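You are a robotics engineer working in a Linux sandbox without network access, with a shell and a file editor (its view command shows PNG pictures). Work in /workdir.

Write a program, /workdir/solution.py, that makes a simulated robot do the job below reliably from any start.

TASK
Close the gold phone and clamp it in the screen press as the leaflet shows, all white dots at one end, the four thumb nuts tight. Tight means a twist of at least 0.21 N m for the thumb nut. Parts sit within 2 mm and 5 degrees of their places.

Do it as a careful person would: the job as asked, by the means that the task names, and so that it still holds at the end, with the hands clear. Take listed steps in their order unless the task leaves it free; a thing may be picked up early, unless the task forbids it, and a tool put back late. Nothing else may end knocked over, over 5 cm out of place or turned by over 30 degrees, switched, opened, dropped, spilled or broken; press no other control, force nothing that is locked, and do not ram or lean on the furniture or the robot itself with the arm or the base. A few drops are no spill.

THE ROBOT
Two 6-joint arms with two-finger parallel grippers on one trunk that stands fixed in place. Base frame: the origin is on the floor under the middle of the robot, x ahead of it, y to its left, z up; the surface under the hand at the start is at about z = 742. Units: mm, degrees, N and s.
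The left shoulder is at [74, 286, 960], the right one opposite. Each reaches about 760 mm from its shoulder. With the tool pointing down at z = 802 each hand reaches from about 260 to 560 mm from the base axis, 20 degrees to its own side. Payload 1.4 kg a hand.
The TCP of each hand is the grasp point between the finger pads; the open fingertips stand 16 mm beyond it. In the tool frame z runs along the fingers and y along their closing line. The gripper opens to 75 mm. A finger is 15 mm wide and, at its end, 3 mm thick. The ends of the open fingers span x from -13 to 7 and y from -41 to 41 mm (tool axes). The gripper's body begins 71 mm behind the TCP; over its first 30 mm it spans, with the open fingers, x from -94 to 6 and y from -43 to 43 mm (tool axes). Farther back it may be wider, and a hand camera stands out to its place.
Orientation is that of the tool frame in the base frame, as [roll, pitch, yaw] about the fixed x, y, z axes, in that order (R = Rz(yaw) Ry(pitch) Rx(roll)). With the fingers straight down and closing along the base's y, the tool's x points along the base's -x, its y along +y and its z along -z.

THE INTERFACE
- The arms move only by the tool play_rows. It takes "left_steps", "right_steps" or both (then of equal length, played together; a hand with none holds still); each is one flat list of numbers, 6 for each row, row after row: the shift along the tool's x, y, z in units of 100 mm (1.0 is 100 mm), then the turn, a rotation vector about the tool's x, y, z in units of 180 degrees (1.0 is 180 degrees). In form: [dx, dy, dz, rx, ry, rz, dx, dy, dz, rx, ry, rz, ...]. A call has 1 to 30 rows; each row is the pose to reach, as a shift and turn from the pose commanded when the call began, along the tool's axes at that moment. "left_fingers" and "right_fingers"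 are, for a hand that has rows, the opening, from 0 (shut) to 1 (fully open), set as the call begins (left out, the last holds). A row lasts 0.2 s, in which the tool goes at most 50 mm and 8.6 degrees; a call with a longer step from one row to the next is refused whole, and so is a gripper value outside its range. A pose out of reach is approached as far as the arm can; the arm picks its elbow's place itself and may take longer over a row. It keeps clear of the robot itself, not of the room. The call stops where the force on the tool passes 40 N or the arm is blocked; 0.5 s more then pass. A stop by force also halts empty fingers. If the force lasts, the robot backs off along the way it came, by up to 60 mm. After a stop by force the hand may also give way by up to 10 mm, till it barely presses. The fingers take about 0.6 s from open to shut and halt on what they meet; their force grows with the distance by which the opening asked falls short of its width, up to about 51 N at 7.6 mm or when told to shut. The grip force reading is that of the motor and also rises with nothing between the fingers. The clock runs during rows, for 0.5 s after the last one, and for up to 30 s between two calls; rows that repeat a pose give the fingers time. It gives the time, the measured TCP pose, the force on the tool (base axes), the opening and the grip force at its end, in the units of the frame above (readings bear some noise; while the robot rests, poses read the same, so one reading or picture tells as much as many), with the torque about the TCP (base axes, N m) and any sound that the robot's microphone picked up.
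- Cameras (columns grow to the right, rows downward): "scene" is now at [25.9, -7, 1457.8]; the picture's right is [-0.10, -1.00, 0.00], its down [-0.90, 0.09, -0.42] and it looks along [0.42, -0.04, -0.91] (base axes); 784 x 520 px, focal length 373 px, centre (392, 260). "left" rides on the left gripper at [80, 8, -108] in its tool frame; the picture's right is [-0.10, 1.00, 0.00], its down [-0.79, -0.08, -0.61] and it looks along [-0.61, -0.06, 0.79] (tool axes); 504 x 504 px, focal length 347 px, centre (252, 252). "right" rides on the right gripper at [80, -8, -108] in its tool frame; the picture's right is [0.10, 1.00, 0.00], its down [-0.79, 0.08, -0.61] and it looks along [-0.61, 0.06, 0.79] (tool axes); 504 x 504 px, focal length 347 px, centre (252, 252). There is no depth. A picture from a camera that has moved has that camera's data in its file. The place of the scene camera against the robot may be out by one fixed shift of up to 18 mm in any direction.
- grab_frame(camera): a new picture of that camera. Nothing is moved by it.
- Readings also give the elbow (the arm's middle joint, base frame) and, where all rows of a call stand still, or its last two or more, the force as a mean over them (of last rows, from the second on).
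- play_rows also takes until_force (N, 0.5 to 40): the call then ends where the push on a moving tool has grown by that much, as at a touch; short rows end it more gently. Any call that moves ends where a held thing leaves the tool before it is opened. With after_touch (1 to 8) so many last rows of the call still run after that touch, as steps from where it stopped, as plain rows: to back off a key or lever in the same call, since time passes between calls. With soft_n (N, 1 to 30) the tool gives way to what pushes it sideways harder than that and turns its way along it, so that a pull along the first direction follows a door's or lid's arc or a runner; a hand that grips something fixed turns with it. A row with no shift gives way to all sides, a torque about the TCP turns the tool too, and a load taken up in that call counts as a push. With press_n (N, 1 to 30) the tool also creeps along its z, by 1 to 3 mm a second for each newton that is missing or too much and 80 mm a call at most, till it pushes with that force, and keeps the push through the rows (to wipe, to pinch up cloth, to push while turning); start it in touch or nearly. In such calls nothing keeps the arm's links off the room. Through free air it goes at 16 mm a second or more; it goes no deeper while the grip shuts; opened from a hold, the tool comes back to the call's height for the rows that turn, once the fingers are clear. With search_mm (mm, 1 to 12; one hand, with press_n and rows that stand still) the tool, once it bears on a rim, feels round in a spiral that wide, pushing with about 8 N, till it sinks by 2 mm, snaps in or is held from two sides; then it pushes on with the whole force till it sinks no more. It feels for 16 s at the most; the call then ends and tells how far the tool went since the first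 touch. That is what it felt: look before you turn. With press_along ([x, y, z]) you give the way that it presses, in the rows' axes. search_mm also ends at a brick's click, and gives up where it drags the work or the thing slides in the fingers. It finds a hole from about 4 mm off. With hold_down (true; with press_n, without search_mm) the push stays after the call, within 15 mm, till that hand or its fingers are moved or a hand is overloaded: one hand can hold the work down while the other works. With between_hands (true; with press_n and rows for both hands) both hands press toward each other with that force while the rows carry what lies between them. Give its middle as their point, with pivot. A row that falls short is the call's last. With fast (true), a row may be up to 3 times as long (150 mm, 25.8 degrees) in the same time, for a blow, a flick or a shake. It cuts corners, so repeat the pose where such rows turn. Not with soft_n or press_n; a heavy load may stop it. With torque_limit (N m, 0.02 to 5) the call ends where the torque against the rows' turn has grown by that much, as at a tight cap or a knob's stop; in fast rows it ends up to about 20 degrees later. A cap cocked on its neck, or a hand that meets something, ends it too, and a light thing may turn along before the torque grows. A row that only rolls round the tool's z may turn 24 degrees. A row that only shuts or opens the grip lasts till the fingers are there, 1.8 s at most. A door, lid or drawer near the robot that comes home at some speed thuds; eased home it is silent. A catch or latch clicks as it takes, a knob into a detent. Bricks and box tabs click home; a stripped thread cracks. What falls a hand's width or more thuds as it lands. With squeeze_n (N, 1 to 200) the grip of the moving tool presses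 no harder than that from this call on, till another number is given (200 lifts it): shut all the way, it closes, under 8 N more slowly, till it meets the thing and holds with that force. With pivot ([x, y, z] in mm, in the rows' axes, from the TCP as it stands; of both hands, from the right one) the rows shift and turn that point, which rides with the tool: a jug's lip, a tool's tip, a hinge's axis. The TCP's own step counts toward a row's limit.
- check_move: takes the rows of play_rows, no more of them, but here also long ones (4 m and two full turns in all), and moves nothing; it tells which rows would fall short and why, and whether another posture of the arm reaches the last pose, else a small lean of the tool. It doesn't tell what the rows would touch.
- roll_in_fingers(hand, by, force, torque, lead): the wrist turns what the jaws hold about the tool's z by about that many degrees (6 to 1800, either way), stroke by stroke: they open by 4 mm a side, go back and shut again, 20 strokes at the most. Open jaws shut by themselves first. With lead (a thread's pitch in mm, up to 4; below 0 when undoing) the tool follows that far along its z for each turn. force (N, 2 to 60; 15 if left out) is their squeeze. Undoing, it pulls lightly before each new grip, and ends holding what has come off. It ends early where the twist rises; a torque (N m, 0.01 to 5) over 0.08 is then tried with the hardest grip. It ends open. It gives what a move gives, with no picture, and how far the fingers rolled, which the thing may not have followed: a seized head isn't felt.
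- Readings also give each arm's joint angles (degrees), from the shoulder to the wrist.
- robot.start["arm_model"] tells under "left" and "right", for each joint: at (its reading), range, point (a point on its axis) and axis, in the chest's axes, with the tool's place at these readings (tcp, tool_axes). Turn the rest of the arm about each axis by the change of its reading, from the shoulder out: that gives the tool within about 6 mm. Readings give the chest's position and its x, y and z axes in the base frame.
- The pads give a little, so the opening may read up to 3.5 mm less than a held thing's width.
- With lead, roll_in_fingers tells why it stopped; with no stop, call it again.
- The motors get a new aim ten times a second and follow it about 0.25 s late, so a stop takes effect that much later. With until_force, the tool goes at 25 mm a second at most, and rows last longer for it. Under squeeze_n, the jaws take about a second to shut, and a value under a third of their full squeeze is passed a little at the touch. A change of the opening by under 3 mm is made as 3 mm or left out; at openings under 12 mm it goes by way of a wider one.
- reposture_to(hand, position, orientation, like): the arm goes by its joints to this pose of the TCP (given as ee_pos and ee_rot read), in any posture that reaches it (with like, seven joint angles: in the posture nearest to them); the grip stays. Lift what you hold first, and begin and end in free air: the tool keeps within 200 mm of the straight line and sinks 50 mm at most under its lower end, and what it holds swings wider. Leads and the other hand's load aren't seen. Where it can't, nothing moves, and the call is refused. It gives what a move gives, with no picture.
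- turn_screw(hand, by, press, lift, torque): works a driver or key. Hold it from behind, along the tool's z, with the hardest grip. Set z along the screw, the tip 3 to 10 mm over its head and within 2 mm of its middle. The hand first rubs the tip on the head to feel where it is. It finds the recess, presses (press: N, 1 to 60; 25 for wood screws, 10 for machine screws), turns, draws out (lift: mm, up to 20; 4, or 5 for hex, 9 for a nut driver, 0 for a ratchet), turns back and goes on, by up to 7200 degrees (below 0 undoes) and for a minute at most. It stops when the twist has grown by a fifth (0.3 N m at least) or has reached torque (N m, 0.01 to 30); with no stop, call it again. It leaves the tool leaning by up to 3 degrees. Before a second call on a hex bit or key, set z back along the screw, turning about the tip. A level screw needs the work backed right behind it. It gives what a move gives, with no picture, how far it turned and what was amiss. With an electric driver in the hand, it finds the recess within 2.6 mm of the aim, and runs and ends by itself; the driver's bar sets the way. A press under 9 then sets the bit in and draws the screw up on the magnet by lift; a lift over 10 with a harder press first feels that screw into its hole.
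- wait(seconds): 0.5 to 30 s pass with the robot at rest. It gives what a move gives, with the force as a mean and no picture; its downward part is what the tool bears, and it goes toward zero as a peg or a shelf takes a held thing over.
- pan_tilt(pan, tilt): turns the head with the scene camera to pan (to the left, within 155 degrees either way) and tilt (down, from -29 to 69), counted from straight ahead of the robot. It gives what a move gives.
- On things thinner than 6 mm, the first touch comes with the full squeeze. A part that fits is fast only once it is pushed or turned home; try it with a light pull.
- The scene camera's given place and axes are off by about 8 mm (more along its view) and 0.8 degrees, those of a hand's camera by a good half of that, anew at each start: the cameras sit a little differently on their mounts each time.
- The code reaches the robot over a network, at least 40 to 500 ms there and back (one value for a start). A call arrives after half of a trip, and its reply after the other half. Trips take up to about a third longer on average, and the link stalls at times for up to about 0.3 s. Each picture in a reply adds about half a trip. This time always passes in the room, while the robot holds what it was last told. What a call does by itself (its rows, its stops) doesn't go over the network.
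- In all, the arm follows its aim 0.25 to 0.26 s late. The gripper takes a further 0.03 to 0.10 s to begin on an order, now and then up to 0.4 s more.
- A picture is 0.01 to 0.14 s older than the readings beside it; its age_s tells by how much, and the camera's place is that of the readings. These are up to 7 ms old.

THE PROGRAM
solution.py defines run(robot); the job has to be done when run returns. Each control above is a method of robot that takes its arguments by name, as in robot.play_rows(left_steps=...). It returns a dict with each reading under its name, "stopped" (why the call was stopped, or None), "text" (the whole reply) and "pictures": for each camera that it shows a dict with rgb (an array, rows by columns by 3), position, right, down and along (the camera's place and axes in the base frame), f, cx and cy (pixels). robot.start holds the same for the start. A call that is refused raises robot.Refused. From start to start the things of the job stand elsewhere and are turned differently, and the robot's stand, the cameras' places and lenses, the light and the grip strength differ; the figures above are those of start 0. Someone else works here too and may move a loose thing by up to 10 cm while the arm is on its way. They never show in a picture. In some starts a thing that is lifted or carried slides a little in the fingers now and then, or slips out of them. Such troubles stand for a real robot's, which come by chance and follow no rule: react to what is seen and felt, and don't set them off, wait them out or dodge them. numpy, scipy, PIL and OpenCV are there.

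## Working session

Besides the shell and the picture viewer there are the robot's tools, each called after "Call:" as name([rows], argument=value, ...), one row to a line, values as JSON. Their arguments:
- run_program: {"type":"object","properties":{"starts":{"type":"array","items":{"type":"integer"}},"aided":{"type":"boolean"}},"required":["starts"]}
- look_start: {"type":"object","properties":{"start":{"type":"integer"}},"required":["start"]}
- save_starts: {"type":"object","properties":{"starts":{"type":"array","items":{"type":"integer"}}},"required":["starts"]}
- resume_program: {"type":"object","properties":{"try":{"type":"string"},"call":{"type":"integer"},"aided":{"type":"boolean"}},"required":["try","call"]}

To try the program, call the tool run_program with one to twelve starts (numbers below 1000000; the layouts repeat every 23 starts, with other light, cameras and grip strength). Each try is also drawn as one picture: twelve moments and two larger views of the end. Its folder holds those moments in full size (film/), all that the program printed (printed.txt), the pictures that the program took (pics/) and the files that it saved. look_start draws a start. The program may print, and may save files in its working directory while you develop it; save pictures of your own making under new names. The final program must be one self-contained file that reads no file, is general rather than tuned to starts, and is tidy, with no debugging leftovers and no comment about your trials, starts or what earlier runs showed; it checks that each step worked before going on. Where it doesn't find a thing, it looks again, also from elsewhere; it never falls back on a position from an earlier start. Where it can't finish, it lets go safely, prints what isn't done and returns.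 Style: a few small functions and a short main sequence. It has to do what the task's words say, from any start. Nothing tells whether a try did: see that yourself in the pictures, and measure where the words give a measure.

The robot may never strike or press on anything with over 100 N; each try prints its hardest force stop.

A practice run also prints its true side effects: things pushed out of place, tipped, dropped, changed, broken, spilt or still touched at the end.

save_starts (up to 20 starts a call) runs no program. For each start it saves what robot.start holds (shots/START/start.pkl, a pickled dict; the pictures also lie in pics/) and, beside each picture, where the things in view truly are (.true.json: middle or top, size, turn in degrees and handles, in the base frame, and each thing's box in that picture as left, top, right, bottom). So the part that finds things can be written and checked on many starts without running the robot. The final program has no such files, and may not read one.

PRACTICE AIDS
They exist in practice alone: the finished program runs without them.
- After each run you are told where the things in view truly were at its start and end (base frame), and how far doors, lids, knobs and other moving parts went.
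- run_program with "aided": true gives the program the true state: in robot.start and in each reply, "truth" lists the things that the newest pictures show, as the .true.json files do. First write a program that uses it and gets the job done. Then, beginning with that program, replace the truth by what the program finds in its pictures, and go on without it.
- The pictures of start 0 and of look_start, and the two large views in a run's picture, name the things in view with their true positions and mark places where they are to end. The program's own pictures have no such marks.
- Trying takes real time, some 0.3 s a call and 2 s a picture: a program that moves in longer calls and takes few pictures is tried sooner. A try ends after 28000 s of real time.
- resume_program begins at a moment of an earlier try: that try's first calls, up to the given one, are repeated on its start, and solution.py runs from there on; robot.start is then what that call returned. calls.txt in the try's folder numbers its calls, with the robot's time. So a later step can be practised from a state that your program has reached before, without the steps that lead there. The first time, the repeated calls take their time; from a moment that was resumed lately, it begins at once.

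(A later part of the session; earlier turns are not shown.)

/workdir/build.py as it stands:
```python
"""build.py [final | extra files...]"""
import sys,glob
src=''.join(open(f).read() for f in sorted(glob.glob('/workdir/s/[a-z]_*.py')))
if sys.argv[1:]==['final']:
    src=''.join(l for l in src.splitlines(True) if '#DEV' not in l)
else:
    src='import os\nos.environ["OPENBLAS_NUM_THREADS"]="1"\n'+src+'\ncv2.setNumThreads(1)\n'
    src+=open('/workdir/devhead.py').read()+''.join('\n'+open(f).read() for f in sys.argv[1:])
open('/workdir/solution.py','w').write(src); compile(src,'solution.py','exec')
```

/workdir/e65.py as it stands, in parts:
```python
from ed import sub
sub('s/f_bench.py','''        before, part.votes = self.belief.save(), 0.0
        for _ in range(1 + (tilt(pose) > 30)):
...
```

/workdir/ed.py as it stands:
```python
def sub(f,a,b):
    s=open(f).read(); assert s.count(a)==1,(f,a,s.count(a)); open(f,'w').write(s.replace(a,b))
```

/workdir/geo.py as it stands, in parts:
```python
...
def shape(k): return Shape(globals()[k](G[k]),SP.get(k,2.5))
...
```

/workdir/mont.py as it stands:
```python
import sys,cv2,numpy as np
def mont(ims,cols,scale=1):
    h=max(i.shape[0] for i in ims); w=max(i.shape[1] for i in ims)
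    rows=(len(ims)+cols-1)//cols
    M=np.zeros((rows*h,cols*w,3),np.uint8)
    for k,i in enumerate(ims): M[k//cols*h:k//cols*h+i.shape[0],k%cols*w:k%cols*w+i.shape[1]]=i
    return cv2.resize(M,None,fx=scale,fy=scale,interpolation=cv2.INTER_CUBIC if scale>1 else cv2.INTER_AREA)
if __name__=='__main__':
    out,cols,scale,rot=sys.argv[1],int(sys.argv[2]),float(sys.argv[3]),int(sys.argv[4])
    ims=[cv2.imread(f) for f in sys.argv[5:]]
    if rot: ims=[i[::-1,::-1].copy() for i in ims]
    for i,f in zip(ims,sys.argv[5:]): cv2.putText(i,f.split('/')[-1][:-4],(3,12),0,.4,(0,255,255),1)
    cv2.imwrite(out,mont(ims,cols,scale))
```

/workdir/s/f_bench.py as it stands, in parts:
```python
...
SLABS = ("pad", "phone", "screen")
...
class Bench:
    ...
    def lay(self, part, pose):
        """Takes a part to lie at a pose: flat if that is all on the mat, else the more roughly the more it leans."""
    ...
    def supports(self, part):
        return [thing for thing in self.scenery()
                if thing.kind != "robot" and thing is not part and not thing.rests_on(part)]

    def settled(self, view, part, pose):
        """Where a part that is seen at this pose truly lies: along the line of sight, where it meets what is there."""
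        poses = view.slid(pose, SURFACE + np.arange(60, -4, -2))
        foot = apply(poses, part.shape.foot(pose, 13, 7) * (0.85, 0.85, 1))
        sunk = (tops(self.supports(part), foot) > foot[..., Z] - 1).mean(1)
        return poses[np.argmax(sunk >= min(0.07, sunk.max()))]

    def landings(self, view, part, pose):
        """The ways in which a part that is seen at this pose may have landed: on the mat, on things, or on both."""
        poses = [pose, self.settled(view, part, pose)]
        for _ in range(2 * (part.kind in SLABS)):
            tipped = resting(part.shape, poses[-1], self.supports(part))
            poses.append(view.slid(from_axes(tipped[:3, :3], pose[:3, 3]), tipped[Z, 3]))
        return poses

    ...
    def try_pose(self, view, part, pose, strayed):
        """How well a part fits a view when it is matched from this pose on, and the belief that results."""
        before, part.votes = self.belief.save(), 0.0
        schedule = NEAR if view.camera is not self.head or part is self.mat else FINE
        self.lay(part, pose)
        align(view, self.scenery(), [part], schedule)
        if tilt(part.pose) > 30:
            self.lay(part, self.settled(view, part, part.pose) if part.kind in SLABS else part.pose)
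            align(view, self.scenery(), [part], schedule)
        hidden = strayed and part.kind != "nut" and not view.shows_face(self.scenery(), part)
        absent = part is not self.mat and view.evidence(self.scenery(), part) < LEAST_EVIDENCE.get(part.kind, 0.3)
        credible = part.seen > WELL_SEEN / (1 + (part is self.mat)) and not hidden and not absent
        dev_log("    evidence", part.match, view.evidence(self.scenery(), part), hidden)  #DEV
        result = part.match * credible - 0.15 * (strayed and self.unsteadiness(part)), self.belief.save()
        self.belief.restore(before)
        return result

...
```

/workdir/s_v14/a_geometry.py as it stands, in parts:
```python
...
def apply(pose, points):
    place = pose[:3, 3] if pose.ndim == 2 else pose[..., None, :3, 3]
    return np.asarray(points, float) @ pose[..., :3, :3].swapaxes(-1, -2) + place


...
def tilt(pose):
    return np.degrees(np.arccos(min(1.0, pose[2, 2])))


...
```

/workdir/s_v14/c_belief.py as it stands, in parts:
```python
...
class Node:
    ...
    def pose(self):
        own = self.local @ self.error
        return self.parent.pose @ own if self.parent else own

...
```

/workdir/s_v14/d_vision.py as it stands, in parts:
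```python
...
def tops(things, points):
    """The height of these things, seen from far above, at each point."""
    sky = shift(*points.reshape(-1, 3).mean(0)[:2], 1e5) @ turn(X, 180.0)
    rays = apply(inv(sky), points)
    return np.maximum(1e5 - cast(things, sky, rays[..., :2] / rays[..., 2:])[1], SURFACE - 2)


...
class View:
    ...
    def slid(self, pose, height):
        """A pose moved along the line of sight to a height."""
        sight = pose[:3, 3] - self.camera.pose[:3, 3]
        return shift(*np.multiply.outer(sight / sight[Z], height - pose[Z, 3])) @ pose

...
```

```bash
cd /workdir && python3 t82.py 066_start106:470:pad 066_start107:492:screen
```

```text
066_start106:470:pad true tilt 32
    merit 1.41 match 0.96 raw 0.96 err  17.6 dz -14.5 tilt 30 unst 0.00 lowest -4.0 mingap -8.0
    merit 1.41 match 0.96 raw 0.96 err  17.7 dz -14.6 tilt 30 unst 0.00 lowest -4.0 mingap -8.1
    merit 0.50 match 0.00 raw 0.07 err  95.4 dz -11.2 tilt 41 unst 0.00 lowest -2.9 mingap -12.7
    merit 0.40 match -0.12 raw 0.59 err 102.2 dz   3.2 tilt 24 unst 0.82 lowest 29.9 mingap -0.0
    merit 0.39 match -0.13 raw 0.61 err 101.4 dz   1.0 tilt 21 unst 0.90 lowest 29.0 mingap -1.1
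    merit 0.39 match -0.11 raw 0.63 err  93.5 dz   3.1 tilt 28 unst 0.77 lowest 20.0 mingap 1.8
    merit 0.38 match -0.15 raw 1.00 err 107.8 dz -42.3 tilt 0 unst 1.00 lowest -0.2 mingap -54.6
066_start107:492:screen true tilt 61
    merit 1.23 match 0.80 raw 0.80 err   6.5 dz   5.1 tilt 38 unst 0.00 lowest -9.9 mingap -25.5
    merit 1.15 match 0.71 raw 0.86 err  13.7 dz  12.3 tilt 28 unst 1.00 lowest 5.3 mingap -10.3
    merit 1.09 match 0.75 raw 0.90 err   5.3 dz  -3.9 tilt 22 unst 1.00 lowest -5.2 mingap -25.1
    merit 0.99 match 0.58 raw 0.58 err   8.8 dz  -8.6 tilt 39 unst 0.00 lowest -2.5 mingap -23.7
    merit 0.98 match 0.64 raw 0.79 err   7.6 dz  -6.1 tilt 13 unst 1.00 lowest 4.8 mingap -33.8
    merit 0.97 match 0.64 raw 0.79 err   7.9 dz  -5.8 tilt 12 unst 1.00 lowest 5.1 mingap -30.1
    merit 0.96 match 0.62 raw 0.77 err   2.9 dz   2.2 tilt 14 unst 1.00 lowest 14.2 mingap -29.1
```

```bash
cd /workdir && cat > e66.py <<'EOF'
from ed import sub
sub('s/f_bench.py','''        if tilt(part.pose) > 30:
            self.lay(part, self.settled(view, part, part.pose) if part.kind in SLABS else part.pose)
''','''        if tilt(part.pose) > 30:
            self.lay(part, self.dropped(view, part) if part.kind in SLABS else part.pose)
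''')
sub('s/f_bench.py','''    def landings(self''','''    def dropped(self, view, part):
        """The pose of a part, moved on along the line of sight till it touches something."""
        poses = view.slid(part.pose, part.pose[Z, 3] + np.arange(2, -30, -1))
        foot = apply(poses, part.shape.foot(part.pose, 27, 13))
        return poses[np.argmax((tops(self.supports(part), foot) > foot[..., Z]).any(1))]

    def landings(self''')
EOF
python3 e66.py; (python3 t81.py 066_start10{0..3} > a.txt 2>&1 & python3 t81.py 066_start10{4..7} > b.txt 2>&1; wait); cat a.txt b.txt
```

```text
100 52 pad true tilt 48 | old  3 mm tilt 46 | new  3 mm tilt 47
100 114 pad true tilt 20 | old  2 mm tilt 19 | new  1 mm tilt 21
100 139 pad true tilt 0 | old  1 mm tilt 0 | new  1 mm tilt 0
100 190 phone true tilt 14 | old  5 mm tilt 15 | new  4 mm tilt 15
100 386 screen true tilt 0 | old  2 mm tilt 0 | new  2 mm tilt 0
100 407 screen true tilt 12 | old  4 mm tilt 11 | new  1 mm tilt 12
100 513 pad true tilt 44 | old not  19 mm tilt 0 | new not 19 mm tilt 0
101 51 pad true tilt 15 | old  2 mm tilt 16 | new  1 mm tilt 15
101 128 phone true tilt 19 | old not  31 mm tilt 33 | new not 30 mm tilt 33
101 134 phone true tilt 19 | old  3 mm tilt 21 | new not 2 mm tilt 21
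101 296 screen true tilt 6 | old  9 mm tilt 0 | new  1 mm tilt 5
101 547 screen true tilt 68 | old  3 mm tilt 68 | new  1 mm tilt 68
102 53 pad true tilt 23 | old  5 mm tilt 23 | new  2 mm tilt 21
102 139 phone true tilt 55 | old  6 mm tilt 56 | new  1 mm tilt 58
102 156 phone true tilt 17 | old  1 mm tilt 18 | new  0 mm tilt 18
102 379 screen true tilt 30 | old  4 mm tilt 30 | new  4 mm tilt 31
102 460 pad true tilt 35 | old  3 mm tilt 24 | new  3 mm tilt 24
103 51 pad true tilt 18 | old  2 mm tilt 17 | new  0 mm tilt 17
103 320 screen true tilt 13 | old  2 mm tilt 12 | new  0 mm tilt 11
103 420 pad true tilt 57 | old not  33 mm tilt 28 | new not 32 mm tilt 28
104 51 pad true tilt 35 | old  3 mm tilt 38 | new  3 mm tilt 39
104 154 phone true tilt 19 | old not  25 mm tilt 16 | new  1 mm tilt 21
104 157 phone true tilt 19 | old  13 mm tilt 33 | new  2 mm tilt 21
104 381 screen true tilt 16 | old  4 mm tilt 11 | new  0 mm tilt 14
105 140 phone true tilt 0 | old  6 mm tilt 1 | new  2 mm tilt 0
105 316 screen true tilt 13 | old  5 mm tilt 14 | new  2 mm tilt 13
105 441 pad true tilt 20 | old  3 mm tilt 20 | new  1 mm tilt 20
106 136 phone true tilt 12 | old  3 mm tilt 13 | new  3 mm tilt 13
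106 341 screen true tilt 8 | old  1 mm tilt 7 | new  1 mm tilt 7
106 392 screen true tilt 12 | old  2 mm tilt 9 | new  1 mm tilt 11
106 470 pad true tilt 32 | old  4 mm tilt 31 | new  2 mm tilt 31
107 52 pad true tilt 20 | old  2 mm tilt 18 | new  0 mm tilt 18
107 168 phone true tilt 23 | old  3 mm tilt 39 | new  8 mm tilt 49
107 476 screen true tilt 67 | old  5 mm tilt 62 | new  4 mm tilt 69
107 492 screen true tilt 61 | old  3 mm tilt 26 | new  11 mm tilt 36
107 650 screen true tilt 16 | old  4 mm tilt 11 | new  1 mm tilt 13
107 778 pad true tilt 18 | old  1 mm tilt 19 | new  0 mm tilt 20
```

```bash
cd /workdir && echo "{}" > faults.txt && python3 build.py final && cp solution.py final_v6.py && awk 'length>120' solution.py | wc -l; grep -n -i "dev\b\|dev_\|#DEV\|open(\|pickle" solution.py; python3 -m pyflakes solution.py 2>&1 | head; wc -l solution.py; diff final_v5.py final_v6.py
```

```text
0
python3.13: No module named pyflakes
1913 solution.py
175,177c175,177
<     def propped(self, angle):
<         """Its attitude when it stands aslant on a long edge."""
<         return shift(z=self.half[Y] * abs(np.sin(np.radians(angle)))) @ turn(X, angle)
---
>     def propped(self, axis, angle):
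>         """Its attitude when it stands aslant on an edge along this axis."""
>         return shift(z=self.half[1 - axis] * abs(np.sin(np.radians(angle)))) @ turn(axis, angle)
407a408,412
>     def slid(self, pose, height):
>         """A pose moved along the line of sight to a height."""
>         sight = pose[:3, 3] - self.camera.pose[:3, 3]
>         return shift(*np.multiply.outer(sight / sight[Z], height - pose[Z, 3])) @ pose
> 
604c609
< def likely_poses(view, thing, attitude, ground, others, radius, count=12):
---
> def likely_poses(view, thing, attitude, ground, others, radius, count=24):
816a822
> SLABS = ("pad", "phone", "screen")
817a824
> SLANTS = ((Y, 16.0), (X, 35.0), (X, 47.0), (X, 59.0), (X, 71.0))
826c833
<     may_prop = strayed and part.kind in ("pad", "phone", "screen") and from_head
---
>     may_prop = strayed and part.kind in SLABS and from_head
828c835
<             [(part.shape.propped(way * angle), 0.2) for way in (1.0, -1.0) for angle in (35, 47, 59, 71) if may_prop])
---
>             [(part.shape.propped(axis, way * angle), 0.2) for way in (1, -1) for axis, angle in SLANTS if may_prop])
901a909,910
>         if flat and part.kind in SLABS:
>             flat = resting(part.shape, pose, self.supports(part))[Z, 3] < SURFACE + 3
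915,916c924
<         sight = pose[:3, 3] - view.camera.pose[:3, 3]
<         poses = shift(*np.outer(sight / sight[Z], SURFACE + np.arange(60, -4, -2) - pose[2, 3])) @ pose
---
>         poses = view.slid(pose, SURFACE + np.arange(60, -4, -2))
920a929,949
>     def dropped(self, view, part):
>         """The pose of a part, moved on along the line of sight till it touches something."""
>         poses = view.slid(part.pose, part.pose[Z, 3] + np.arange(2, -30, -1))
>         foot = apply(poses, part.shape.foot(part.pose, 27, 13))
>         return poses[np.argmax((tops(self.supports(part), foot) > foot[..., Z]).any(1))]
> 
>     def landings(self, view, part, pose):
>         """The ways in which a part that is seen at this pose may have landed: on the mat, on things, or on both."""
>         poses = [pose, self.settled(view, part, pose)]
>         for _ in range(2 * (part.kind in SLABS)):
>             tipped = resting(part.shape, poses[-1], self.supports(part))
>             poses.append(view.slid(from_axes(tipped[:3, :3], pose[:3, 3]), tipped[Z, 3]))
>         return poses
> 
>     def unsteadiness(self, part):
>         """From 0 to 1: how far a fairly level slab is taken to float, or to cut through what is there."""
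>         if part.kind not in SLABS or tilt(part.pose) > 30:
>             return 0.0
>         change = resting(part.shape, part.pose, self.supports(part)) - part.pose
>         return np.interp(np.abs(apply(change, part.shape.grid(2, 2, 0))[:, Z]).max(), (3, 9), (0, 1))
> 
931,934c960,965
<         for _ in range(1 + (tilt(pose) > 30)):
<             self.lay(part, pose)
<             align(view, self.scenery(), [part], NEAR if view.camera is not self.head or part is self.mat else FINE)
<             pose = part.pose
---
>         schedule = NEAR if view.camera is not self.head or part is self.mat else FINE
>         self.lay(part, pose)
>         align(view, self.scenery(), [part], schedule)
>         if tilt(part.pose) > 30:
>             self.lay(part, self.dropped(view, part) if part.kind in SLABS else part.pose)
>             align(view, self.scenery(), [part], schedule)
938c969
<         result = part.match * credible, self.belief.save()
---
>         result = part.match * credible - 0.15 * (strayed and self.unsteadiness(part)), self.belief.save()
947a979,983
>     def is_absent(self, view, part, pose):
>         """Whether the colours in a view rule out that a part lies at about this pose."""
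>         part.hang(self.room, pose, LYING)
>         return view.evidence(self.scenery(), part) < min(0.4, LEAST_EVIDENCE.get(part.kind, 0.2))
> 
958c994,995
<                       if likeness > least and (self.on_bench(pose) if ground else pose[:2, 0] @ pose[:2, 3] > 0)]
---
>                       if likeness > least and (self.on_bench(pose) if ground else pose[:2, 0] @ pose[:2, 3] > 0)
>                       and not (strayed and self.is_absent(view, part, pose))]
974c1011
<             rate(likeness, [pose, self.settled(view, part, pose)] if strayed else [pose])
---
>             rate(likeness, self.landings(view, part, pose) if strayed else [pose])
1133a1171,1174
> def is_aslant(part):
>     return part.kind in SLABS and tilt(part.pose) > 8
> 
> 
1140,1141c1181,1182
<     on_stack = part.kind in ("pad", "phone", "screen") and part.pose[2, 3] > SURFACE + 19
<     height = TIP_HEIGHT.get(part.kind, 0.0) + 2.4 * on_stack
---
>     on_stack = part.kind in SLABS and part.pose[2, 3] > SURFACE + 19
>     height = TIP_HEIGHT.get(part.kind, 0.0) + (-1.5 if is_aslant(part) else 2.4 * on_stack)
1164c1205,1206
<     return holds, ends, 600 * (1 - squareness) - 30 * ends[:, Z, Z] + [width_in(part, hold) / 8 for hold in holds]
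---
>     width = np.array([width_in(part, hold) for hold in holds])
>     return holds, ends, 600 * (1 - squareness) - 30 * ends[:, Z, Z] + np.where(width < FULL_OPENING, width / 8, np.inf)
1205c1247
<     stops, costs = places, taking + placing
---
>     stops, costs = places, taking + placing + 10 * (is_aslant(part) and parent is not bench.room)
```

Call:
run_program(starts=[174,175,176,177,178,179,180,181,182,183,184,185], aided=false)

```text
start 174: the program ran to its end; ended at 1543 s after 1016 calls; force stops 0; side effects: none; picture: runs/067_start174/film.png
truly, at the start (base frame, mm): screen press base middle [469.0, 211.0, 770.0], turned -13.0 degrees; pressing pad middle [203.0, 186.0, 744.0], turned -44.0 degrees; open gold phone middle [596.0, 106.0, 745.0], turned 49.0 degrees; small logic board middle [387.0, 96.0, 744.0], turned 94.0 degrees; narrow silver battery middle [298.0, 188.0, 744.0], turned 137.0 degrees; small phone screen middle [647.0, 46.0, 751.0], turned 45.0 degrees; pressing pad middle [325.0, 85.0, 744.0], turned -66.0 degrees; press plate middle [325.0, 339.0, 756.0], turned 47.0 degrees; thumb nut middle [532.0, 18.0, 749.0], turned 9.0 degrees; thumb nut middle [439.0, 56.0, 749.0], turned -54.0 degrees; thumb nut middle [521.0, -163.0, 747.0], turned 107.0 degrees; thumb nut middle [240.0, 247.0, 749.0], turned 143.0 degrees; tablet battery middle [255.0, 445.0, 745.0], turned -45.0 degrees; tablet main board middle [152.0, 400.0, 751.0], turned -45.0 degrees; tablet battery middle [198.0, 502.0, 745.0], turned -45.0 degrees; press leaflet middle [674.0, 342.0, 873.0], turned -45.0 degrees
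truly, at the end (base frame, mm): screen press base middle [469.0, 211.0, 770.0], turned -13.0 degrees; press plate middle [469.0, 212.0, 791.0], turned -13.0 degrees; thumb nut middle [389.0, 184.0, 790.0], turned -6.0 degrees; thumb nut middle [549.0, 239.0, 790.0], turned 118.0 degrees; thumb nut middle [529.0, 152.0, 790.0], turned 113.0 degrees; thumb nut middle [409.0, 271.0, 790.0], turned 169.0 degrees; tablet main board middle [152.0, 400.0, 751.0], turned -45.0 degrees; tablet battery middle [255.0, 445.0, 745.0], turned -45.0 degrees; tablet battery middle [198.0, 502.0, 745.0], turned -45.0 degrees; open tablet middle [57.0, 608.0, 755.0], turned -45.0 degrees; tablet speaker middle [-67.0, 527.0, 745.0], turned -45.0 degrees; tablet leaflet middle [218.0, 770.0, 873.0], turned -45.0 degrees

start 175: the program ran to its end; ended at 1646 s after 1001 calls; force stops 0; side effects: none; picture: runs/067_start175/film.png
truly, at the start (base frame, mm): screen press base middle [479.0, 247.0, 770.0], turned -44.0 degrees; pressing pad middle [230.0, 230.0, 744.0], turned -45.0 degrees; open gold phone middle [623.0, 148.0, 745.0], turned 52.0 degrees; small logic board middle [600.0, -56.0, 744.0], turned 128.0 degrees; narrow silver battery middle [520.0, -47.0, 744.0], turned 68.0 degrees; small phone screen middle [681.0, 86.0, 751.0], turned 46.0 degrees; pressing pad middle [363.0, 138.0, 744.0], turned -64.0 degrees; press plate middle [367.0, 374.0, 756.0], turned 44.0 degrees; thumb nut middle [490.0, 42.0, 749.0], turned 110.0 degrees; thumb nut middle [537.0, 92.0, 749.0], turned -32.0 degrees; thumb nut middle [565.0, 41.0, 749.0], turned 112.0 degrees; thumb nut middle [288.0, 266.0, 749.0], turned -170.0 degrees; tablet battery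 middle [290.0, 481.0, 745.0], turned -45.0 degrees; tablet main board middle [187.0, 435.0, 751.0], turned -45.0 degrees; tablet battery middle [233.0, 537.0, 745.0], turned -45.0 degrees; press leaflet middle [711.0, 348.0, 873.0], turned -46.0 degrees
truly, at the end (base frame, mm): screen press base middle [479.0, 247.0, 770.0], turned -44.0 degrees; press plate middle [478.0, 248.0, 791.0], turned 136.0 degrees; thumb nut middle [396.0, 265.0, 790.0], turned 138.0 degrees; thumb nut middle [562.0, 229.0, 790.0], turned -34.0 degrees; thumb nut middle [499.0, 165.0, 790.0], turned 133.0 degrees; thumb nut middle [459.0, 329.0, 790.0], turned 154.0 degrees; tablet main board middle [187.0, 435.0, 751.0], turned -45.0 degrees; tablet battery middle [290.0, 481.0, 745.0], turned -45.0 degrees; tablet battery middle [233.0, 537.0, 745.0], turned -45.0 degrees; open tablet middle [92.0, 643.0, 755.0], turned -45.0 degrees; tablet speaker middle [-32.0, 562.0, 745.0], turned -45.0 degrees; tablet leaflet middle [254.0, 805.0, 873.0], turned -45.0 degrees

start 176: the program ran to its end; ended at 1485 s after 871 calls; force stops 0; side effects: none; picture: runs/067_start176/film.png
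truly, at the start (base frame, mm): screen press base middle [497.0, 195.0, 770.0], turned -51.0 degrees; pressing pad middle [259.0, 150.0, 744.0], turned -60.0 degrees; open gold phone middle [595.0, 57.0, 745.0], turned 42.0 degrees; small logic board middle [465.0, 39.0, 744.0], turned 92.0 degrees; narrow silver battery middle [439.0, -69.0, 744.0], turned -32.0 degrees; small phone screen middle [674.0, 15.0, 751.0], turned 49.0 degrees; pressing pad middle [351.0, 21.0, 744.0], turned -72.0 degrees; press plate middle [368.0, 304.0, 756.0], turned 45.0 degrees; thumb nut middle [595.0, -65.0, 749.0], turned -150.0 degrees; thumb nut middle [509.0, -56.0, 749.0], turned -24.0 degrees; thumb nut middle [529.0, -124.0, 749.0], turned 53.0 degrees; thumb nut middle [413.0, 114.0, 749.0], turned 41.0 degrees; tablet battery middle [290.0, 410.0, 745.0], turned -45.0 degrees; tablet main board middle [187.0, 364.0, 751.0], turned -45.0 degrees; tablet battery middle [233.0, 467.0, 745.0], turned -45.0 degrees; press leaflet middle [649.0, 351.0, 873.0], turned -46.0 degrees
truly, at the end (base frame, mm): screen press base middle [497.0, 195.0, 770.0], turned -51.0 degrees; pressing pad middle [497.0, 195.0, 760.0], turned -52.0 degrees; press plate middle [497.0, 195.0, 791.0], turned 128.0 degrees; thumb nut middle [487.0, 279.0, 790.0], turned -128.0 degrees; thumb nut middle [577.0, 167.0, 790.0], turned -22.0 degrees; thumb nut middle [507.0, 110.0, 790.0], turned 44.0 degrees; thumb nut middle [417.0, 223.0, 790.0], turned 52.0 degrees; tablet main board middle [187.0, 364.0, 751.0], turned -45.0 degrees; tablet battery middle [233.0, 467.0, 745.0], turned -45.0 degrees; tablet battery middle [290.0, 410.0, 745.0], turned -45.0 degrees; open tablet middle [92.0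, 573.0, 755.0], turned -45.0 degrees; tablet leaflet middle [254.0, 734.0, 873.0], turned -45.0 degrees

start 177: the program ran to its end; ended at 1445 s after 904 calls; force stops 0; side effects: none; picture: runs/067_start177/film.png
truly, at the start (base frame, mm): screen press base middle [493.0, 152.0, 770.0], turned -43.0 degrees; pressing pad middle [407.0, -23.0, 744.0], turned 44.0 degrees; open gold phone middle [619.0, 74.0, 745.0], turned 45.0 degrees; small logic board middle [427.0, -111.0, 744.0], turned 62.0 degrees; narrow silver battery middle [492.0, -55.0, 744.0], turned -47.0 degrees; small phone screen middle [682.0, 11.0, 751.0], turned 45.0 degrees; pressing pad middle [353.0, 90.0, 744.0], turned 109.0 degrees; press plate middle [368.0, 304.0, 756.0], turned 45.0 degrees; thumb nut middle [542.0, -4.0, 749.0], turned -175.0 degrees; thumb nut middle [525.0, -117.0, 749.0], turned 50.0 degrees; thumb nut middle [605.0, -106.0, 749.0], turned 43.0 degrees; thumb nut middle [277.0, 206.0, 749.0], turned 166.0 degrees; tablet main board middle [187.0, 364.0, 751.0], turned -45.0 degrees; tablet battery middle [290.0, 410.0, 745.0], turned -45.0 degrees; tablet battery middle [233.0, 467.0, 745.0], turned -45.0 degrees
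truly, at the end (base frame, mm): screen press base middle [493.0, 152.0, 770.0], turned -43.0 degrees; press plate middle [493.0, 151.0, 791.0], turned 138.0 degrees; thumb nut middle [577.0, 136.0, 790.0], turned -177.0 degrees; thumb nut middle [410.0, 168.0, 790.0], turned 21.0 degrees; thumb nut middle [516.0, 70.0, 790.0], turned 39.0 degrees; thumb nut middle [471.0, 234.0, 790.0], turned 135.0 degrees; tablet main board middle [187.0, 364.0, 751.0], turned -45.0 degrees; tablet battery middle [233.0, 467.0, 745.0], turned -45.0 degrees; tablet battery middle [290.0, 410.0, 745.0], turned -45.0 degrees; open tablet middle [92.0, 573.0, 755.0], turned -45.0 degrees; tablet leaflet middle [254.0, 734.0, 873.0], turned -45.0 degrees

start 178: the program ran to its end; ended at 1316 s after 867 calls; force stops 0; side effects: none; picture: runs/067_start178/film.png
truly, at the start (base frame, mm): screen press base middle [493.0, 228.0, 770.0], turned -43.0 degrees; pressing pad middle [269.0, 192.0, 744.0], turned -40.0 degrees; open gold phone middle [618.0, 155.0, 745.0], turned 48.0 degrees; small logic board middle [434.0, 56.0, 744.0], turned -23.0 degrees; narrow silver battery middle [562.0, -43.0, 744.0], turned 151.0 degrees; small phone screen middle [682.0, 81.0, 751.0], turned 45.0 degrees; pressing pad middle [385.0, 128.0, 744.0], turned 41.0 degrees; press plate middle [398.0, 381.0, 756.0], turned -130.0 degrees; thumb nut middle [447.0, -11.0, 749.0], turned 46.0 degrees; thumb nut middle [528.0, 66.0, 749.0], turned -37.0 degrees; thumb nut middle [505.0, 4.0, 749.0], turned 146.0 degrees; thumb nut middle [260.0, 317.0, 749.0], turned -166.0 degrees; tablet main board middle [187.0, 435.0, 751.0], turned -45.0 degrees; tablet battery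 middle [290.0, 481.0, 745.0], turned -45.0 degrees; tablet battery middle [233.0, 537.0, 745.0], turned -45.0 degrees; press leaflet middle [696.0, 395.0, 873.0], turned -45.0 degrees
truly, at the end (base frame, mm): screen press base middle [493.0, 228.0, 770.0], turned -43.0 degrees; press plate middle [493.0, 229.0, 791.0], turned -43.0 degrees; thumb nut middle [576.0, 212.0, 790.0], turned 48.0 degrees; thumb nut middle [515.0, 146.0, 790.0], turned -23.0 degrees; thumb nut middle [471.0, 310.0, 790.0], turned 174.0 degrees; thumb nut middle [410.0, 244.0, 790.0], turned 167.0 degrees; tablet main board middle [187.0, 435.0, 751.0], turned -45.0 degrees; tablet battery middle [290.0, 481.0, 745.0], turned -45.0 degrees; tablet battery middle [233.0, 537.0, 745.0], turned -45.0 degrees; open tablet middle [92.0, 643.0, 755.0], turned -45.0 degrees; tablet leaflet middle [254.0, 805.0, 873.0], turned -45.0 degrees

start 179: the program ran to its end; ended at 1473 s after 828 calls; force stops 0; side effects: none; picture: runs/067_start179/film.png
truly, at the start (base frame, mm): screen press base middle [503.0, 272.0, 770.0], turned 116.0 degrees; pressing pad middle [230.0, 230.0, 744.0], turned -45.0 degrees; open gold phone middle [624.0, 154.0, 745.0], turned 40.0 degrees; small logic board middle [533.0, -112.0, 744.0], turned 162.0 degrees; narrow silver battery middle [453.0, 46.0, 744.0], turned -58.0 degrees; small phone screen middle [674.0, 84.0, 751.0], turned 43.0 degrees; pressing pad middle [378.0, 159.0, 744.0], turned -87.0 degrees; press plate middle [355.0, 384.0, 756.0], turned 47.0 degrees; thumb nut middle [537.0, 75.0, 749.0], turned 83.0 degrees; thumb nut middle [565.0, -12.0, 749.0], turned -167.0 degrees; thumb nut middle [490.0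, -71.0, 749.0], turned 88.0 degrees; thumb nut middle [287.0, 276.0, 749.0], turned -70.0 degrees; tablet battery middle [290.0, 481.0, 745.0], turned -45.0 degrees; tablet main board middle [187.0, 435.0, 751.0], turned -45.0 degrees; press leaflet middle [603.0, 460.0, 873.0], turned -45.0 degrees; tablet battery middle [233.0, 537.0, 745.0], turned -45.0 degrees
truly, at the end (base frame, mm): screen press base middle [503.0, 272.0, 770.0], turned 116.0 degrees; press plate middle [503.0, 271.0, 791.0], turned 116.0 degrees; thumb nut middle [432.0, 317.0, 790.0], turned 91.0 degrees; thumb nut middle [575.0, 226.0, 790.0], turned -153.0 degrees; thumb nut middle [494.0, 187.0, 790.0], turned 98.0 degrees; thumb nut middle [513.0, 356.0, 790.0], turned -62.0 degrees; tablet main board middle [187.0, 435.0, 751.0], turned -45.0 degrees; tablet battery middle [290.0, 481.0, 745.0], turned -45.0 degrees; tablet battery middle [233.0, 537.0, 745.0], turned -45.0 degrees; antenna block middle [11.0, 520.0, 745.0], turned -45.0 degrees; open tablet middle [92.0, 643.0, 755.0], turned -45.0 degrees; tablet speaker middle [-32.0, 562.0, 745.0], turned -45.0 degrees; press leaflet middle [603.0, 460.0, 873.0], turned -45.0 degrees

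start 180: the program ran to its end; ended at 1312 s after 798 calls; force stops 0; side effects: none; picture: runs/067_start180/film.png
truly, at the start (base frame, mm): screen press base middle [463.0, 196.0, 770.0], turned 143.0 degrees; pressing pad middle [208.0, 180.0, 744.0], turned -47.0 degrees; open gold phone middle [594.0, 116.0, 745.0], turned 44.0 degrees; small logic board middle [506.0, -94.0, 744.0], turned 79.0 degrees; narrow silver battery middle [434.0, -26.0, 744.0], turned 161.0 degrees; small phone screen middle [643.0, 54.0, 751.0], turned 45.0 degrees; pressing pad middle [360.0, 80.0, 744.0], turned -173.0 degrees; press plate middle [341.0, 330.0, 756.0], turned 49.0 degrees; thumb nut middle [457.0, 30.0, 749.0], turned -124.0 degrees; thumb nut middle [503.0, 2.0, 749.0], turned -143.0 degrees; thumb nut middle [578.0, -22.0, 749.0], turned 152.0 degrees; thumb nut middle [249.0, 240.0, 749.0], turned -109.0 degrees; tablet battery middle [255.0, 445.0, 745.0], turned -45.0 degrees; press leaflet middle [581.0, 404.0, 873.0], turned -44.0 degrees; tablet main board middle [152.0, 400.0, 751.0], turned -45.0 degrees
truly, at the end (base frame, mm): screen press base middle [463.0, 196.0, 770.0], turned 142.0 degrees; press plate middle [462.0, 196.0, 791.0], turned 143.0 degrees; thumb nut middle [378.0, 204.0, 790.0], turned -128.0 degrees; thumb nut middle [547.0, 188.0, 790.0], turned -138.0 degrees; thumb nut middle [433.0, 276.0, 790.0], turned 170.0 degrees; thumb nut middle [492.0, 117.0, 790.0], turned -149.0 degrees; tablet main board middle [152.0, 400.0, 751.0], turned -45.0 degrees; tablet battery middle [255.0, 445.0, 745.0], turned -45.0 degrees; tablet battery middle [198.0, 502.0, 745.0], turned -45.0 degrees; open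 tablet middle [57.0, 608.0, 755.0], turned -45.0 degrees; tablet speaker middle [-67.0, 527.0, 745.0], turned -45.0 degrees; tablet leaflet middle [218.0, 770.0, 873.0], turned -45.0 degrees; press leaflet middle [581.0, 404.0, 873.0], turned -44.0 degrees

start 181: the program ran to its end; ended at 2272 s after 1292 calls; force stops 0; side effects: none; picture: runs/067_start181/film.png
truly, at the start (base frame, mm): screen press base middle [546.0, 154.0, 770.0], turned -46.0 degrees; pressing pad middle [270.0, 135.0, 744.0], turned -47.0 degrees; open gold phone middle [659.0, 31.0, 745.0], turned 40.0 degrees; small logic board middle [486.0, 42.0, 744.0], turned 132.0 degrees; narrow silver battery middle [634.0, -135.0, 744.0], turned -90.0 degrees; small phone screen middle [718.0, -25.0, 751.0], turned 45.0 degrees; pressing pad middle [383.0, 23.0, 744.0], turned -44.0 degrees; press plate middle [407.0, 253.0, 756.0], turned 49.0 degrees; thumb nut middle [546.0, 15.0, 749.0], turned -128.0 degrees; thumb nut middle [474.0, -44.0, 749.0], turned 67.0 degrees; thumb nut middle [562.0, -101.0, 749.0], turned -168.0 degrees; thumb nut middle [401.0, 97.0, 749.0], turned -70.0 degrees; shield can middle [194.0, 251.0, 744.0], turned -45.0 degrees; tablet main board middle [223.0, 329.0, 751.0], turned -45.0 degrees; tablet battery middle [325.0, 375.0, 745.0], turned -45.0 degrees; tablet battery middle [269.0, 431.0, 745.0], turned -45.0 degrees
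truly, at the end (base frame, mm): screen press base middle [546.0, 154.0, 770.0], turned -46.0 degrees; press plate middle [546.0, 153.0, 791.0], turned 134.0 degrees; thumb nut middle [628.0, 133.0, 790.0], turned -129.0 degrees; thumb nut middle [463.0, 174.0, 790.0], turned 125.0 degrees; thumb nut middle [564.0, 71.0, 790.0], turned 166.0 degrees; thumb nut middle [528.0, 237.0, 790.0], turned -91.0 degrees; tablet main board middle [223.0, 329.0, 751.0], turned -45.0 degrees; tablet battery middle [269.0, 431.0, 745.0], turned -45.0 degrees; tablet battery middle [325.0, 375.0, 745.0], turned -45.0 degrees; shield can middle [194.0, 251.0, 744.0], turned -45.0 degrees; open tablet middle [127.0, 537.0, 755.0], turned -45.0 degrees; tablet leaflet middle [289.0, 699.0, 873.0], turned -45.0 degrees

start 182: the program ran to its end; ended at 2104 s after 1420 calls; force stops 0; side effects: none; picture: runs/067_start182/film.png
truly, at the start (base frame, mm): screen press base middle [499.0, 46.0, 770.0], turned -43.0 degrees; pressing pad middle [252.0, 11.0, 744.0], turned -37.0 degrees; open gold phone middle [620.0, -62.0, 745.0], turned 46.0 degrees; small logic board middle [594.0, -241.0, 744.0], turned -23.0 degrees; narrow silver battery middle [417.0, -11.0, 744.0], turned 139.0 degrees; small phone screen middle [682.0, -131.0, 751.0], turned 45.0 degrees; pressing pad middle [347.0, -112.0, 744.0], turned -10.0 degrees; press plate middle [368.0, 163.0, 756.0], turned 45.0 degrees; thumb nut middle [476.0, -147.0, 749.0], turned -21.0 degrees; thumb nut middle [568.0, -184.0, 749.0], turned -179.0 degrees; thumb nut middle [484.0, -221.0, 749.0], turned -66.0 degrees; thumb nut middle [326.0, 36.0, 749.0], turned 151.0 degrees; tablet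 main board middle [187.0, 223.0, 751.0], turned -45.0 degrees; tablet battery middle [290.0, 269.0, 745.0], turned -45.0 degrees; tablet battery middle [233.0, 325.0, 745.0], turned -45.0 degrees; press leaflet middle [676.0, 200.0, 873.0], turned -43.0 degrees
truly, at the end (base frame, mm): screen press base middle [499.0, 46.0, 770.0], turned -43.0 degrees; press plate middle [499.0, 45.0, 791.0], turned -44.0 degrees; thumb nut middle [582.0, 29.0, 790.0], turned -29.0 degrees; thumb nut middle [477.0, 128.0, 790.0], turned -177.0 degrees; thumb nut middle [416.0, 63.0, 790.0], turned -80.0 degrees; thumb nut middle [520.0, -36.0, 790.0], turned -85.0 degrees; open tablet middle [92.0, 431.0, 755.0], turned -45.0 degrees; tablet battery middle [233.0, 325.0, 745.0], turned -45.0 degrees; tablet leaflet middle [254.0, 593.0, 873.0], turned -45.0 degrees; tablet battery middle [290.0, 269.0, 745.0], turned -45.0 degrees; tablet main board middle [187.0, 223.0, 751.0], turned -45.0 degrees

start 183: the program ran to its end; ended at 2198 s after 1314 calls; force stops 0; side effects: none; picture: runs/067_start183/film.png
truly, at the start (base frame, mm): screen press base middle [529.0, 82.0, 770.0], turned -54.0 degrees; pressing pad middle [266.0, 52.0, 744.0], turned -41.0 degrees; open gold phone middle [633.0, -47.0, 745.0], turned -139.0 degrees; small logic board middle [546.0, -254.0, 744.0], turned -126.0 degrees; narrow silver battery middle [518.0, -179.0, 744.0], turned 145.0 degrees; small phone screen middle [706.0, -104.0, 751.0], turned 46.0 degrees; pressing pad middle [387.0, -35.0, 744.0], turned 33.0 degrees; press plate middle [403.0, 198.0, 756.0], turned 45.0 degrees; thumb nut middle [495.0, -98.0, 749.0], turned 172.0 degrees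; thumb nut middle [601.0, -172.0, 749.0], turned 141.0 degrees; thumb nut middle [621.0, -258.0, 749.0], turned 157.0 degrees; thumb nut middle [295.0, 118.0, 749.0], turned 152.0 degrees; shield can middle [194.0, 180.0, 744.0], turned -45.0 degrees; tablet main board middle [223.0, 258.0, 751.0], turned -45.0 degrees; tablet battery middle [325.0, 304.0, 745.0], turned -45.0 degrees; tablet battery middle [269.0, 361.0, 745.0], turned -45.0 degrees
truly, at the end (base frame, mm): screen press base middle [529.0, 82.0, 770.0], turned -54.0 degrees; press plate middle [529.0, 82.0, 791.0], turned 126.0 degrees; thumb nut middle [608.0, 51.0, 790.0], turned 153.0 degrees; thumb nut middle [523.0, 167.0, 790.0], turned 133.0 degrees; thumb nut middle [536.0, -3.0, 790.0], turned 174.0 degrees; thumb nut middle [451.0, 113.0, 790.0], turned 143.0 degrees; open tablet middle [127.0, 467.0, 755.0], turned -45.0 degrees; tablet battery middle [269.0, 361.0, 745.0], turned -45.0 degrees; tablet main board middle [223.0, 258.0, 751.0], turned -45.0 degrees; tablet battery middle [325.0, 304.0, 745.0], turned -45.0 degrees; tablet leaflet middle [289.0, 628.0, 873.0], turned -45.0 degrees; shield can middle [194.0, 180.0, 744.0], turned -45.0 degrees

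start 184: the program ran to its end; ended at 2103 s after 1139 calls; force stops 0; side effects: none; picture: runs/067_start184/film.png
truly, at the start (base frame, mm): screen press base middle [466.0, 72.0, 770.0], turned -66.0 degrees; pressing pad middle [201.0, 60.0, 744.0], turned -45.0 degrees; open gold phone middle [592.0, -31.0, 745.0], turned 53.0 degrees; small logic board middle [487.0, -309.0, 744.0], turned -64.0 degrees; narrow silver battery middle [465.0, -212.0, 744.0], turned 163.0 degrees; small phone screen middle [647.0, -95.0, 751.0], turned 45.0 degrees; pressing pad middle [373.0, -59.0, 744.0], turned 108.0 degrees; press plate middle [332.0, 198.0, 756.0], turned 45.0 degrees; thumb nut middle [493.0, -138.0, 749.0], turned 6.0 degrees; thumb nut middle [538.0, -168.0, 749.0], turned 140.0 degrees; thumb nut middle [532.0, -271.0, 749.0], turned -129.0 degrees; thumb nut middle [307.0, 21.0, 749.0], turned 98.0 degrees; tablet main board middle [152.0, 258.0, 751.0], turned -45.0 degrees; tablet battery middle [255.0, 304.0, 745.0], turned -45.0 degrees; tablet battery middle [198.0, 361.0, 745.0], turned -45.0 degrees; press leaflet middle [591.0, 265.0, 873.0], turned -48.0 degrees
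truly, at the end (base frame, mm): screen press base middle [466.0, 73.0, 770.0], turned -67.0 degrees; press plate middle [466.0, 73.0, 791.0], turned 113.0 degrees; thumb nut middle [536.0, 24.0, 790.0], turned -10.0 degrees; thumb nut middle [479.0, 156.0, 790.0], turned 137.0 degrees; thumb nut middle [454.0, -11.0, 790.0], turned -88.0 degrees; thumb nut middle [396.0, 121.0, 790.0], turned 82.0 degrees; tablet battery middle [198.0, 361.0, 745.0], turned -45.0 degrees; tablet battery middle [255.0, 304.0, 745.0], turned -45.0 degrees; tablet main board middle [152.0, 258.0, 751.0], turned -45.0 degrees; open tablet middle [57.0, 467.0, 755.0], turned -45.0 degrees; tablet leaflet middle [218.0, 628.0, 873.0], turned -45.0 degrees; press leaflet middle [591.0, 265.0, 873.0], turned -48.0 degrees

start 185: the program ran to its end; ended at 1481 s after 942 calls; force stops 0; side effects: none; picture: runs/067_start185/film.png
truly, at the start (base frame, mm): screen press base middle [533.0, 276.0, 770.0], turned -10.0 degrees; pressing pad middle [270.0, 258.0, 744.0], turned -46.0 degrees; open gold phone middle [654.0, 180.0, 745.0], turned 45.0 degrees; small logic board middle [415.0, 37.0, 744.0], turned -52.0 degrees; narrow silver battery middle [476.0, 98.0, 744.0], turned 18.0 degrees; small phone screen middle [718.0, 117.0, 751.0], turned 45.0 degrees; pressing pad middle [388.0, 175.0, 744.0], turned -51.0 degrees; press plate middle [403.0, 410.0, 756.0], turned 45.0 degrees; thumb nut middle [527.0, 46.0, 749.0], turned 100.0 degrees; thumb nut middle [634.0, 54.0, 749.0], turned -8.0 degrees; thumb nut middle [574.0, -47.0, 749.0], turned -21.0 degrees; thumb nut middle [283.0, 338.0, 749.0], turned -47.0 degrees; shield can middle [194.0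, 392.0, 744.0], turned -45.0 degrees; tablet main board middle [223.0, 470.0, 751.0], turned -45.0 degrees; tablet battery middle [325.0, 516.0, 745.0], turned -45.0 degrees; tablet battery middle [269.0, 573.0, 745.0], turned -45.0 degrees
truly, at the end (base frame, mm): screen press base middle [533.0, 276.0, 770.0], turned -11.0 degrees; press plate middle [533.0, 276.0, 791.0], turned -11.0 degrees; thumb nut middle [454.0, 245.0, 790.0], turned 108.0 degrees; thumb nut middle [596.0, 219.0, 790.0], turned -37.0 degrees; thumb nut middle [471.0, 333.0, 790.0], turned -25.0 degrees; thumb nut middle [612.0, 307.0, 790.0], turned -134.0 degrees; shield can middle [194.0, 392.0, 744.0], turned -45.0 degrees; tablet main board middle [223.0, 470.0, 751.0], turned -45.0 degrees; tablet battery middle [325.0, 516.0, 745.0], turned -45.0 degrees; tablet battery middle [269.0, 573.0, 745.0], turned -45.0 degrees; small camera middle [-7.0, 516.0, 745.0], turned -45.0 degrees; open tablet middle [127.0, 679.0, 755.0], turned -45.0 degrees
```

```bash
cd /workdir && for d in runs/067_start*; do echo "== $d: $(cat $d/printed.txt | head -5)"; done; python3 t55.py 067; python3 t69.py 1,-4,-3,-2 8 240 067; cat t55.py t69.py; cmp solution.py final_v6.py
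```

```text
== runs/067_start174: 
== runs/067_start175: 
== runs/067_start176: 
== runs/067_start177: 
== runs/067_start178: 
== runs/067_start179: 
== runs/067_start180: 
== runs/067_start181: 
== runs/067_start182: 
== runs/067_start183: 
== runs/067_start184: 
== runs/067_start185: 
runs/067_start174 161 161
   45 78.9 s reposture_to
   215 317.2 s reposture_to
   288 432.3 s reposture_to
runs/067_start175 160 160
   43 81.3 s reposture_to
   65 117.7 s reposture_to
   286 471.1 s reposture_to
   331 548.9 s reposture_to
runs/067_start176 138 138
runs/067_start177 139 139
   402 639.2 s reposture_to
runs/067_start178 139 139
runs/067_start179 133 133
runs/067_start180 129 129
runs/067_start181 159 159
runs/067_start182 176 176
   224 355.8 s reposture_to
   276 436.1 s reposture_to
runs/067_start183 166 166
runs/067_start184 155 155
   123 239.2 s reposture_to
   305 582.9 s reposture_to
runs/067_start185 132 132
import sys,glob,os,cv2
from mont import mont
ims=[]
for d in sorted(glob.glob(f'runs/{sys.argv[1]}_start*')):
    F=sorted(glob.glob(d+'/pics/*.png'),key=lambda f:int(os.path.basename(f).split('_')[0]))[3:]
    L=open(d+'/calls.txt').read().splitlines()
    N=[int(l.split()[0]) for l in L if 'grab_frame' in l]
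    print(d,len(F),len(N))
    for l in L:
        if 'reposture' in l:
            c=int(l.split()[0]); k=max(i for i,n in enumerate(N) if n<c); print('  ',l.strip())
            nxt=[f for f in F[k+1:] if 'scene' not in f][:1]
            for f in [F[k]]+nxt:
                im=cv2.resize(cv2.imread(f)[::-1,::-1],(320,320),interpolation=cv2.INTER_AREA)
                cv2.putText(im,d[-3:]+' '+os.path.basename(f)[:-4],(4,16),0,.6,(0,255,255),2); ims.append(im)
cv2.imwrite('pics/m.png',mont(ims,4))
"""pictures just after a part was let go over the press"""
import sys,glob,json,os,cv2,numpy as np
from mont import mont
def base_of(s):
    T=json.load(open(f'shots/{s%23}/pics/000_scene.true.json'))
    T=T if isinstance(T,list) else T.get('things',T)
    t=[t for t in T if 'press base' in t['name']][0]
    return np.array([v for v in t.values() if isinstance(v,list) and len(v)==3 and v[2]>700][0][:2])
def pics(d):
    s=int(d.split('start')[1]); B=base_of(s)
    F=sorted(glob.glob(d+'/pics/*.png'),key=lambda f:int(os.path.basename(f).split('_')[0]))
    out=[];prev=None
    for f in F:
        j=json.load(open(f[:-4]+'.json'))
        if 'scene' in f: prev=None; continue
        p=np.array(j['position']); R=np.array([j['right'],j['down'],j['along']]).T
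        tcp=p+R@np.array([0,-2,134.])
        if prev is not None and np.linalg.norm((tcp-prev)[:2])<14 and 18<(tcp-prev)[2] and np.linalg.norm(tcp[:2]-B)<60:
            out.append(f)
        prev=tcp
    return out
def tile(f,size):
    im=cv2.resize(cv2.imread(f)[::-1,::-1][120:504,60:444],(size,size),interpolation=cv2.INTER_AREA)
    cv2.putText(im,f.split('start')[1][:3]+' '+os.path.basename(f).split('_')[0],(4,14),0,.5,(0,255,255),2); return im
if __name__=='__main__':
    ims=[]
    for r in sys.argv[4:]:
        for d in sorted(glob.glob(f'runs/{r}_start*')):
            F=pics(d)
            for k in map(int,sys.argv[1].split(',')):
                if -len(F)<=k<len(F): ims.append(tile(F[k],int(sys.argv[3])))
    cv2.imwrite('pics/m.png',mont(ims,int(sys.argv[2])))
```

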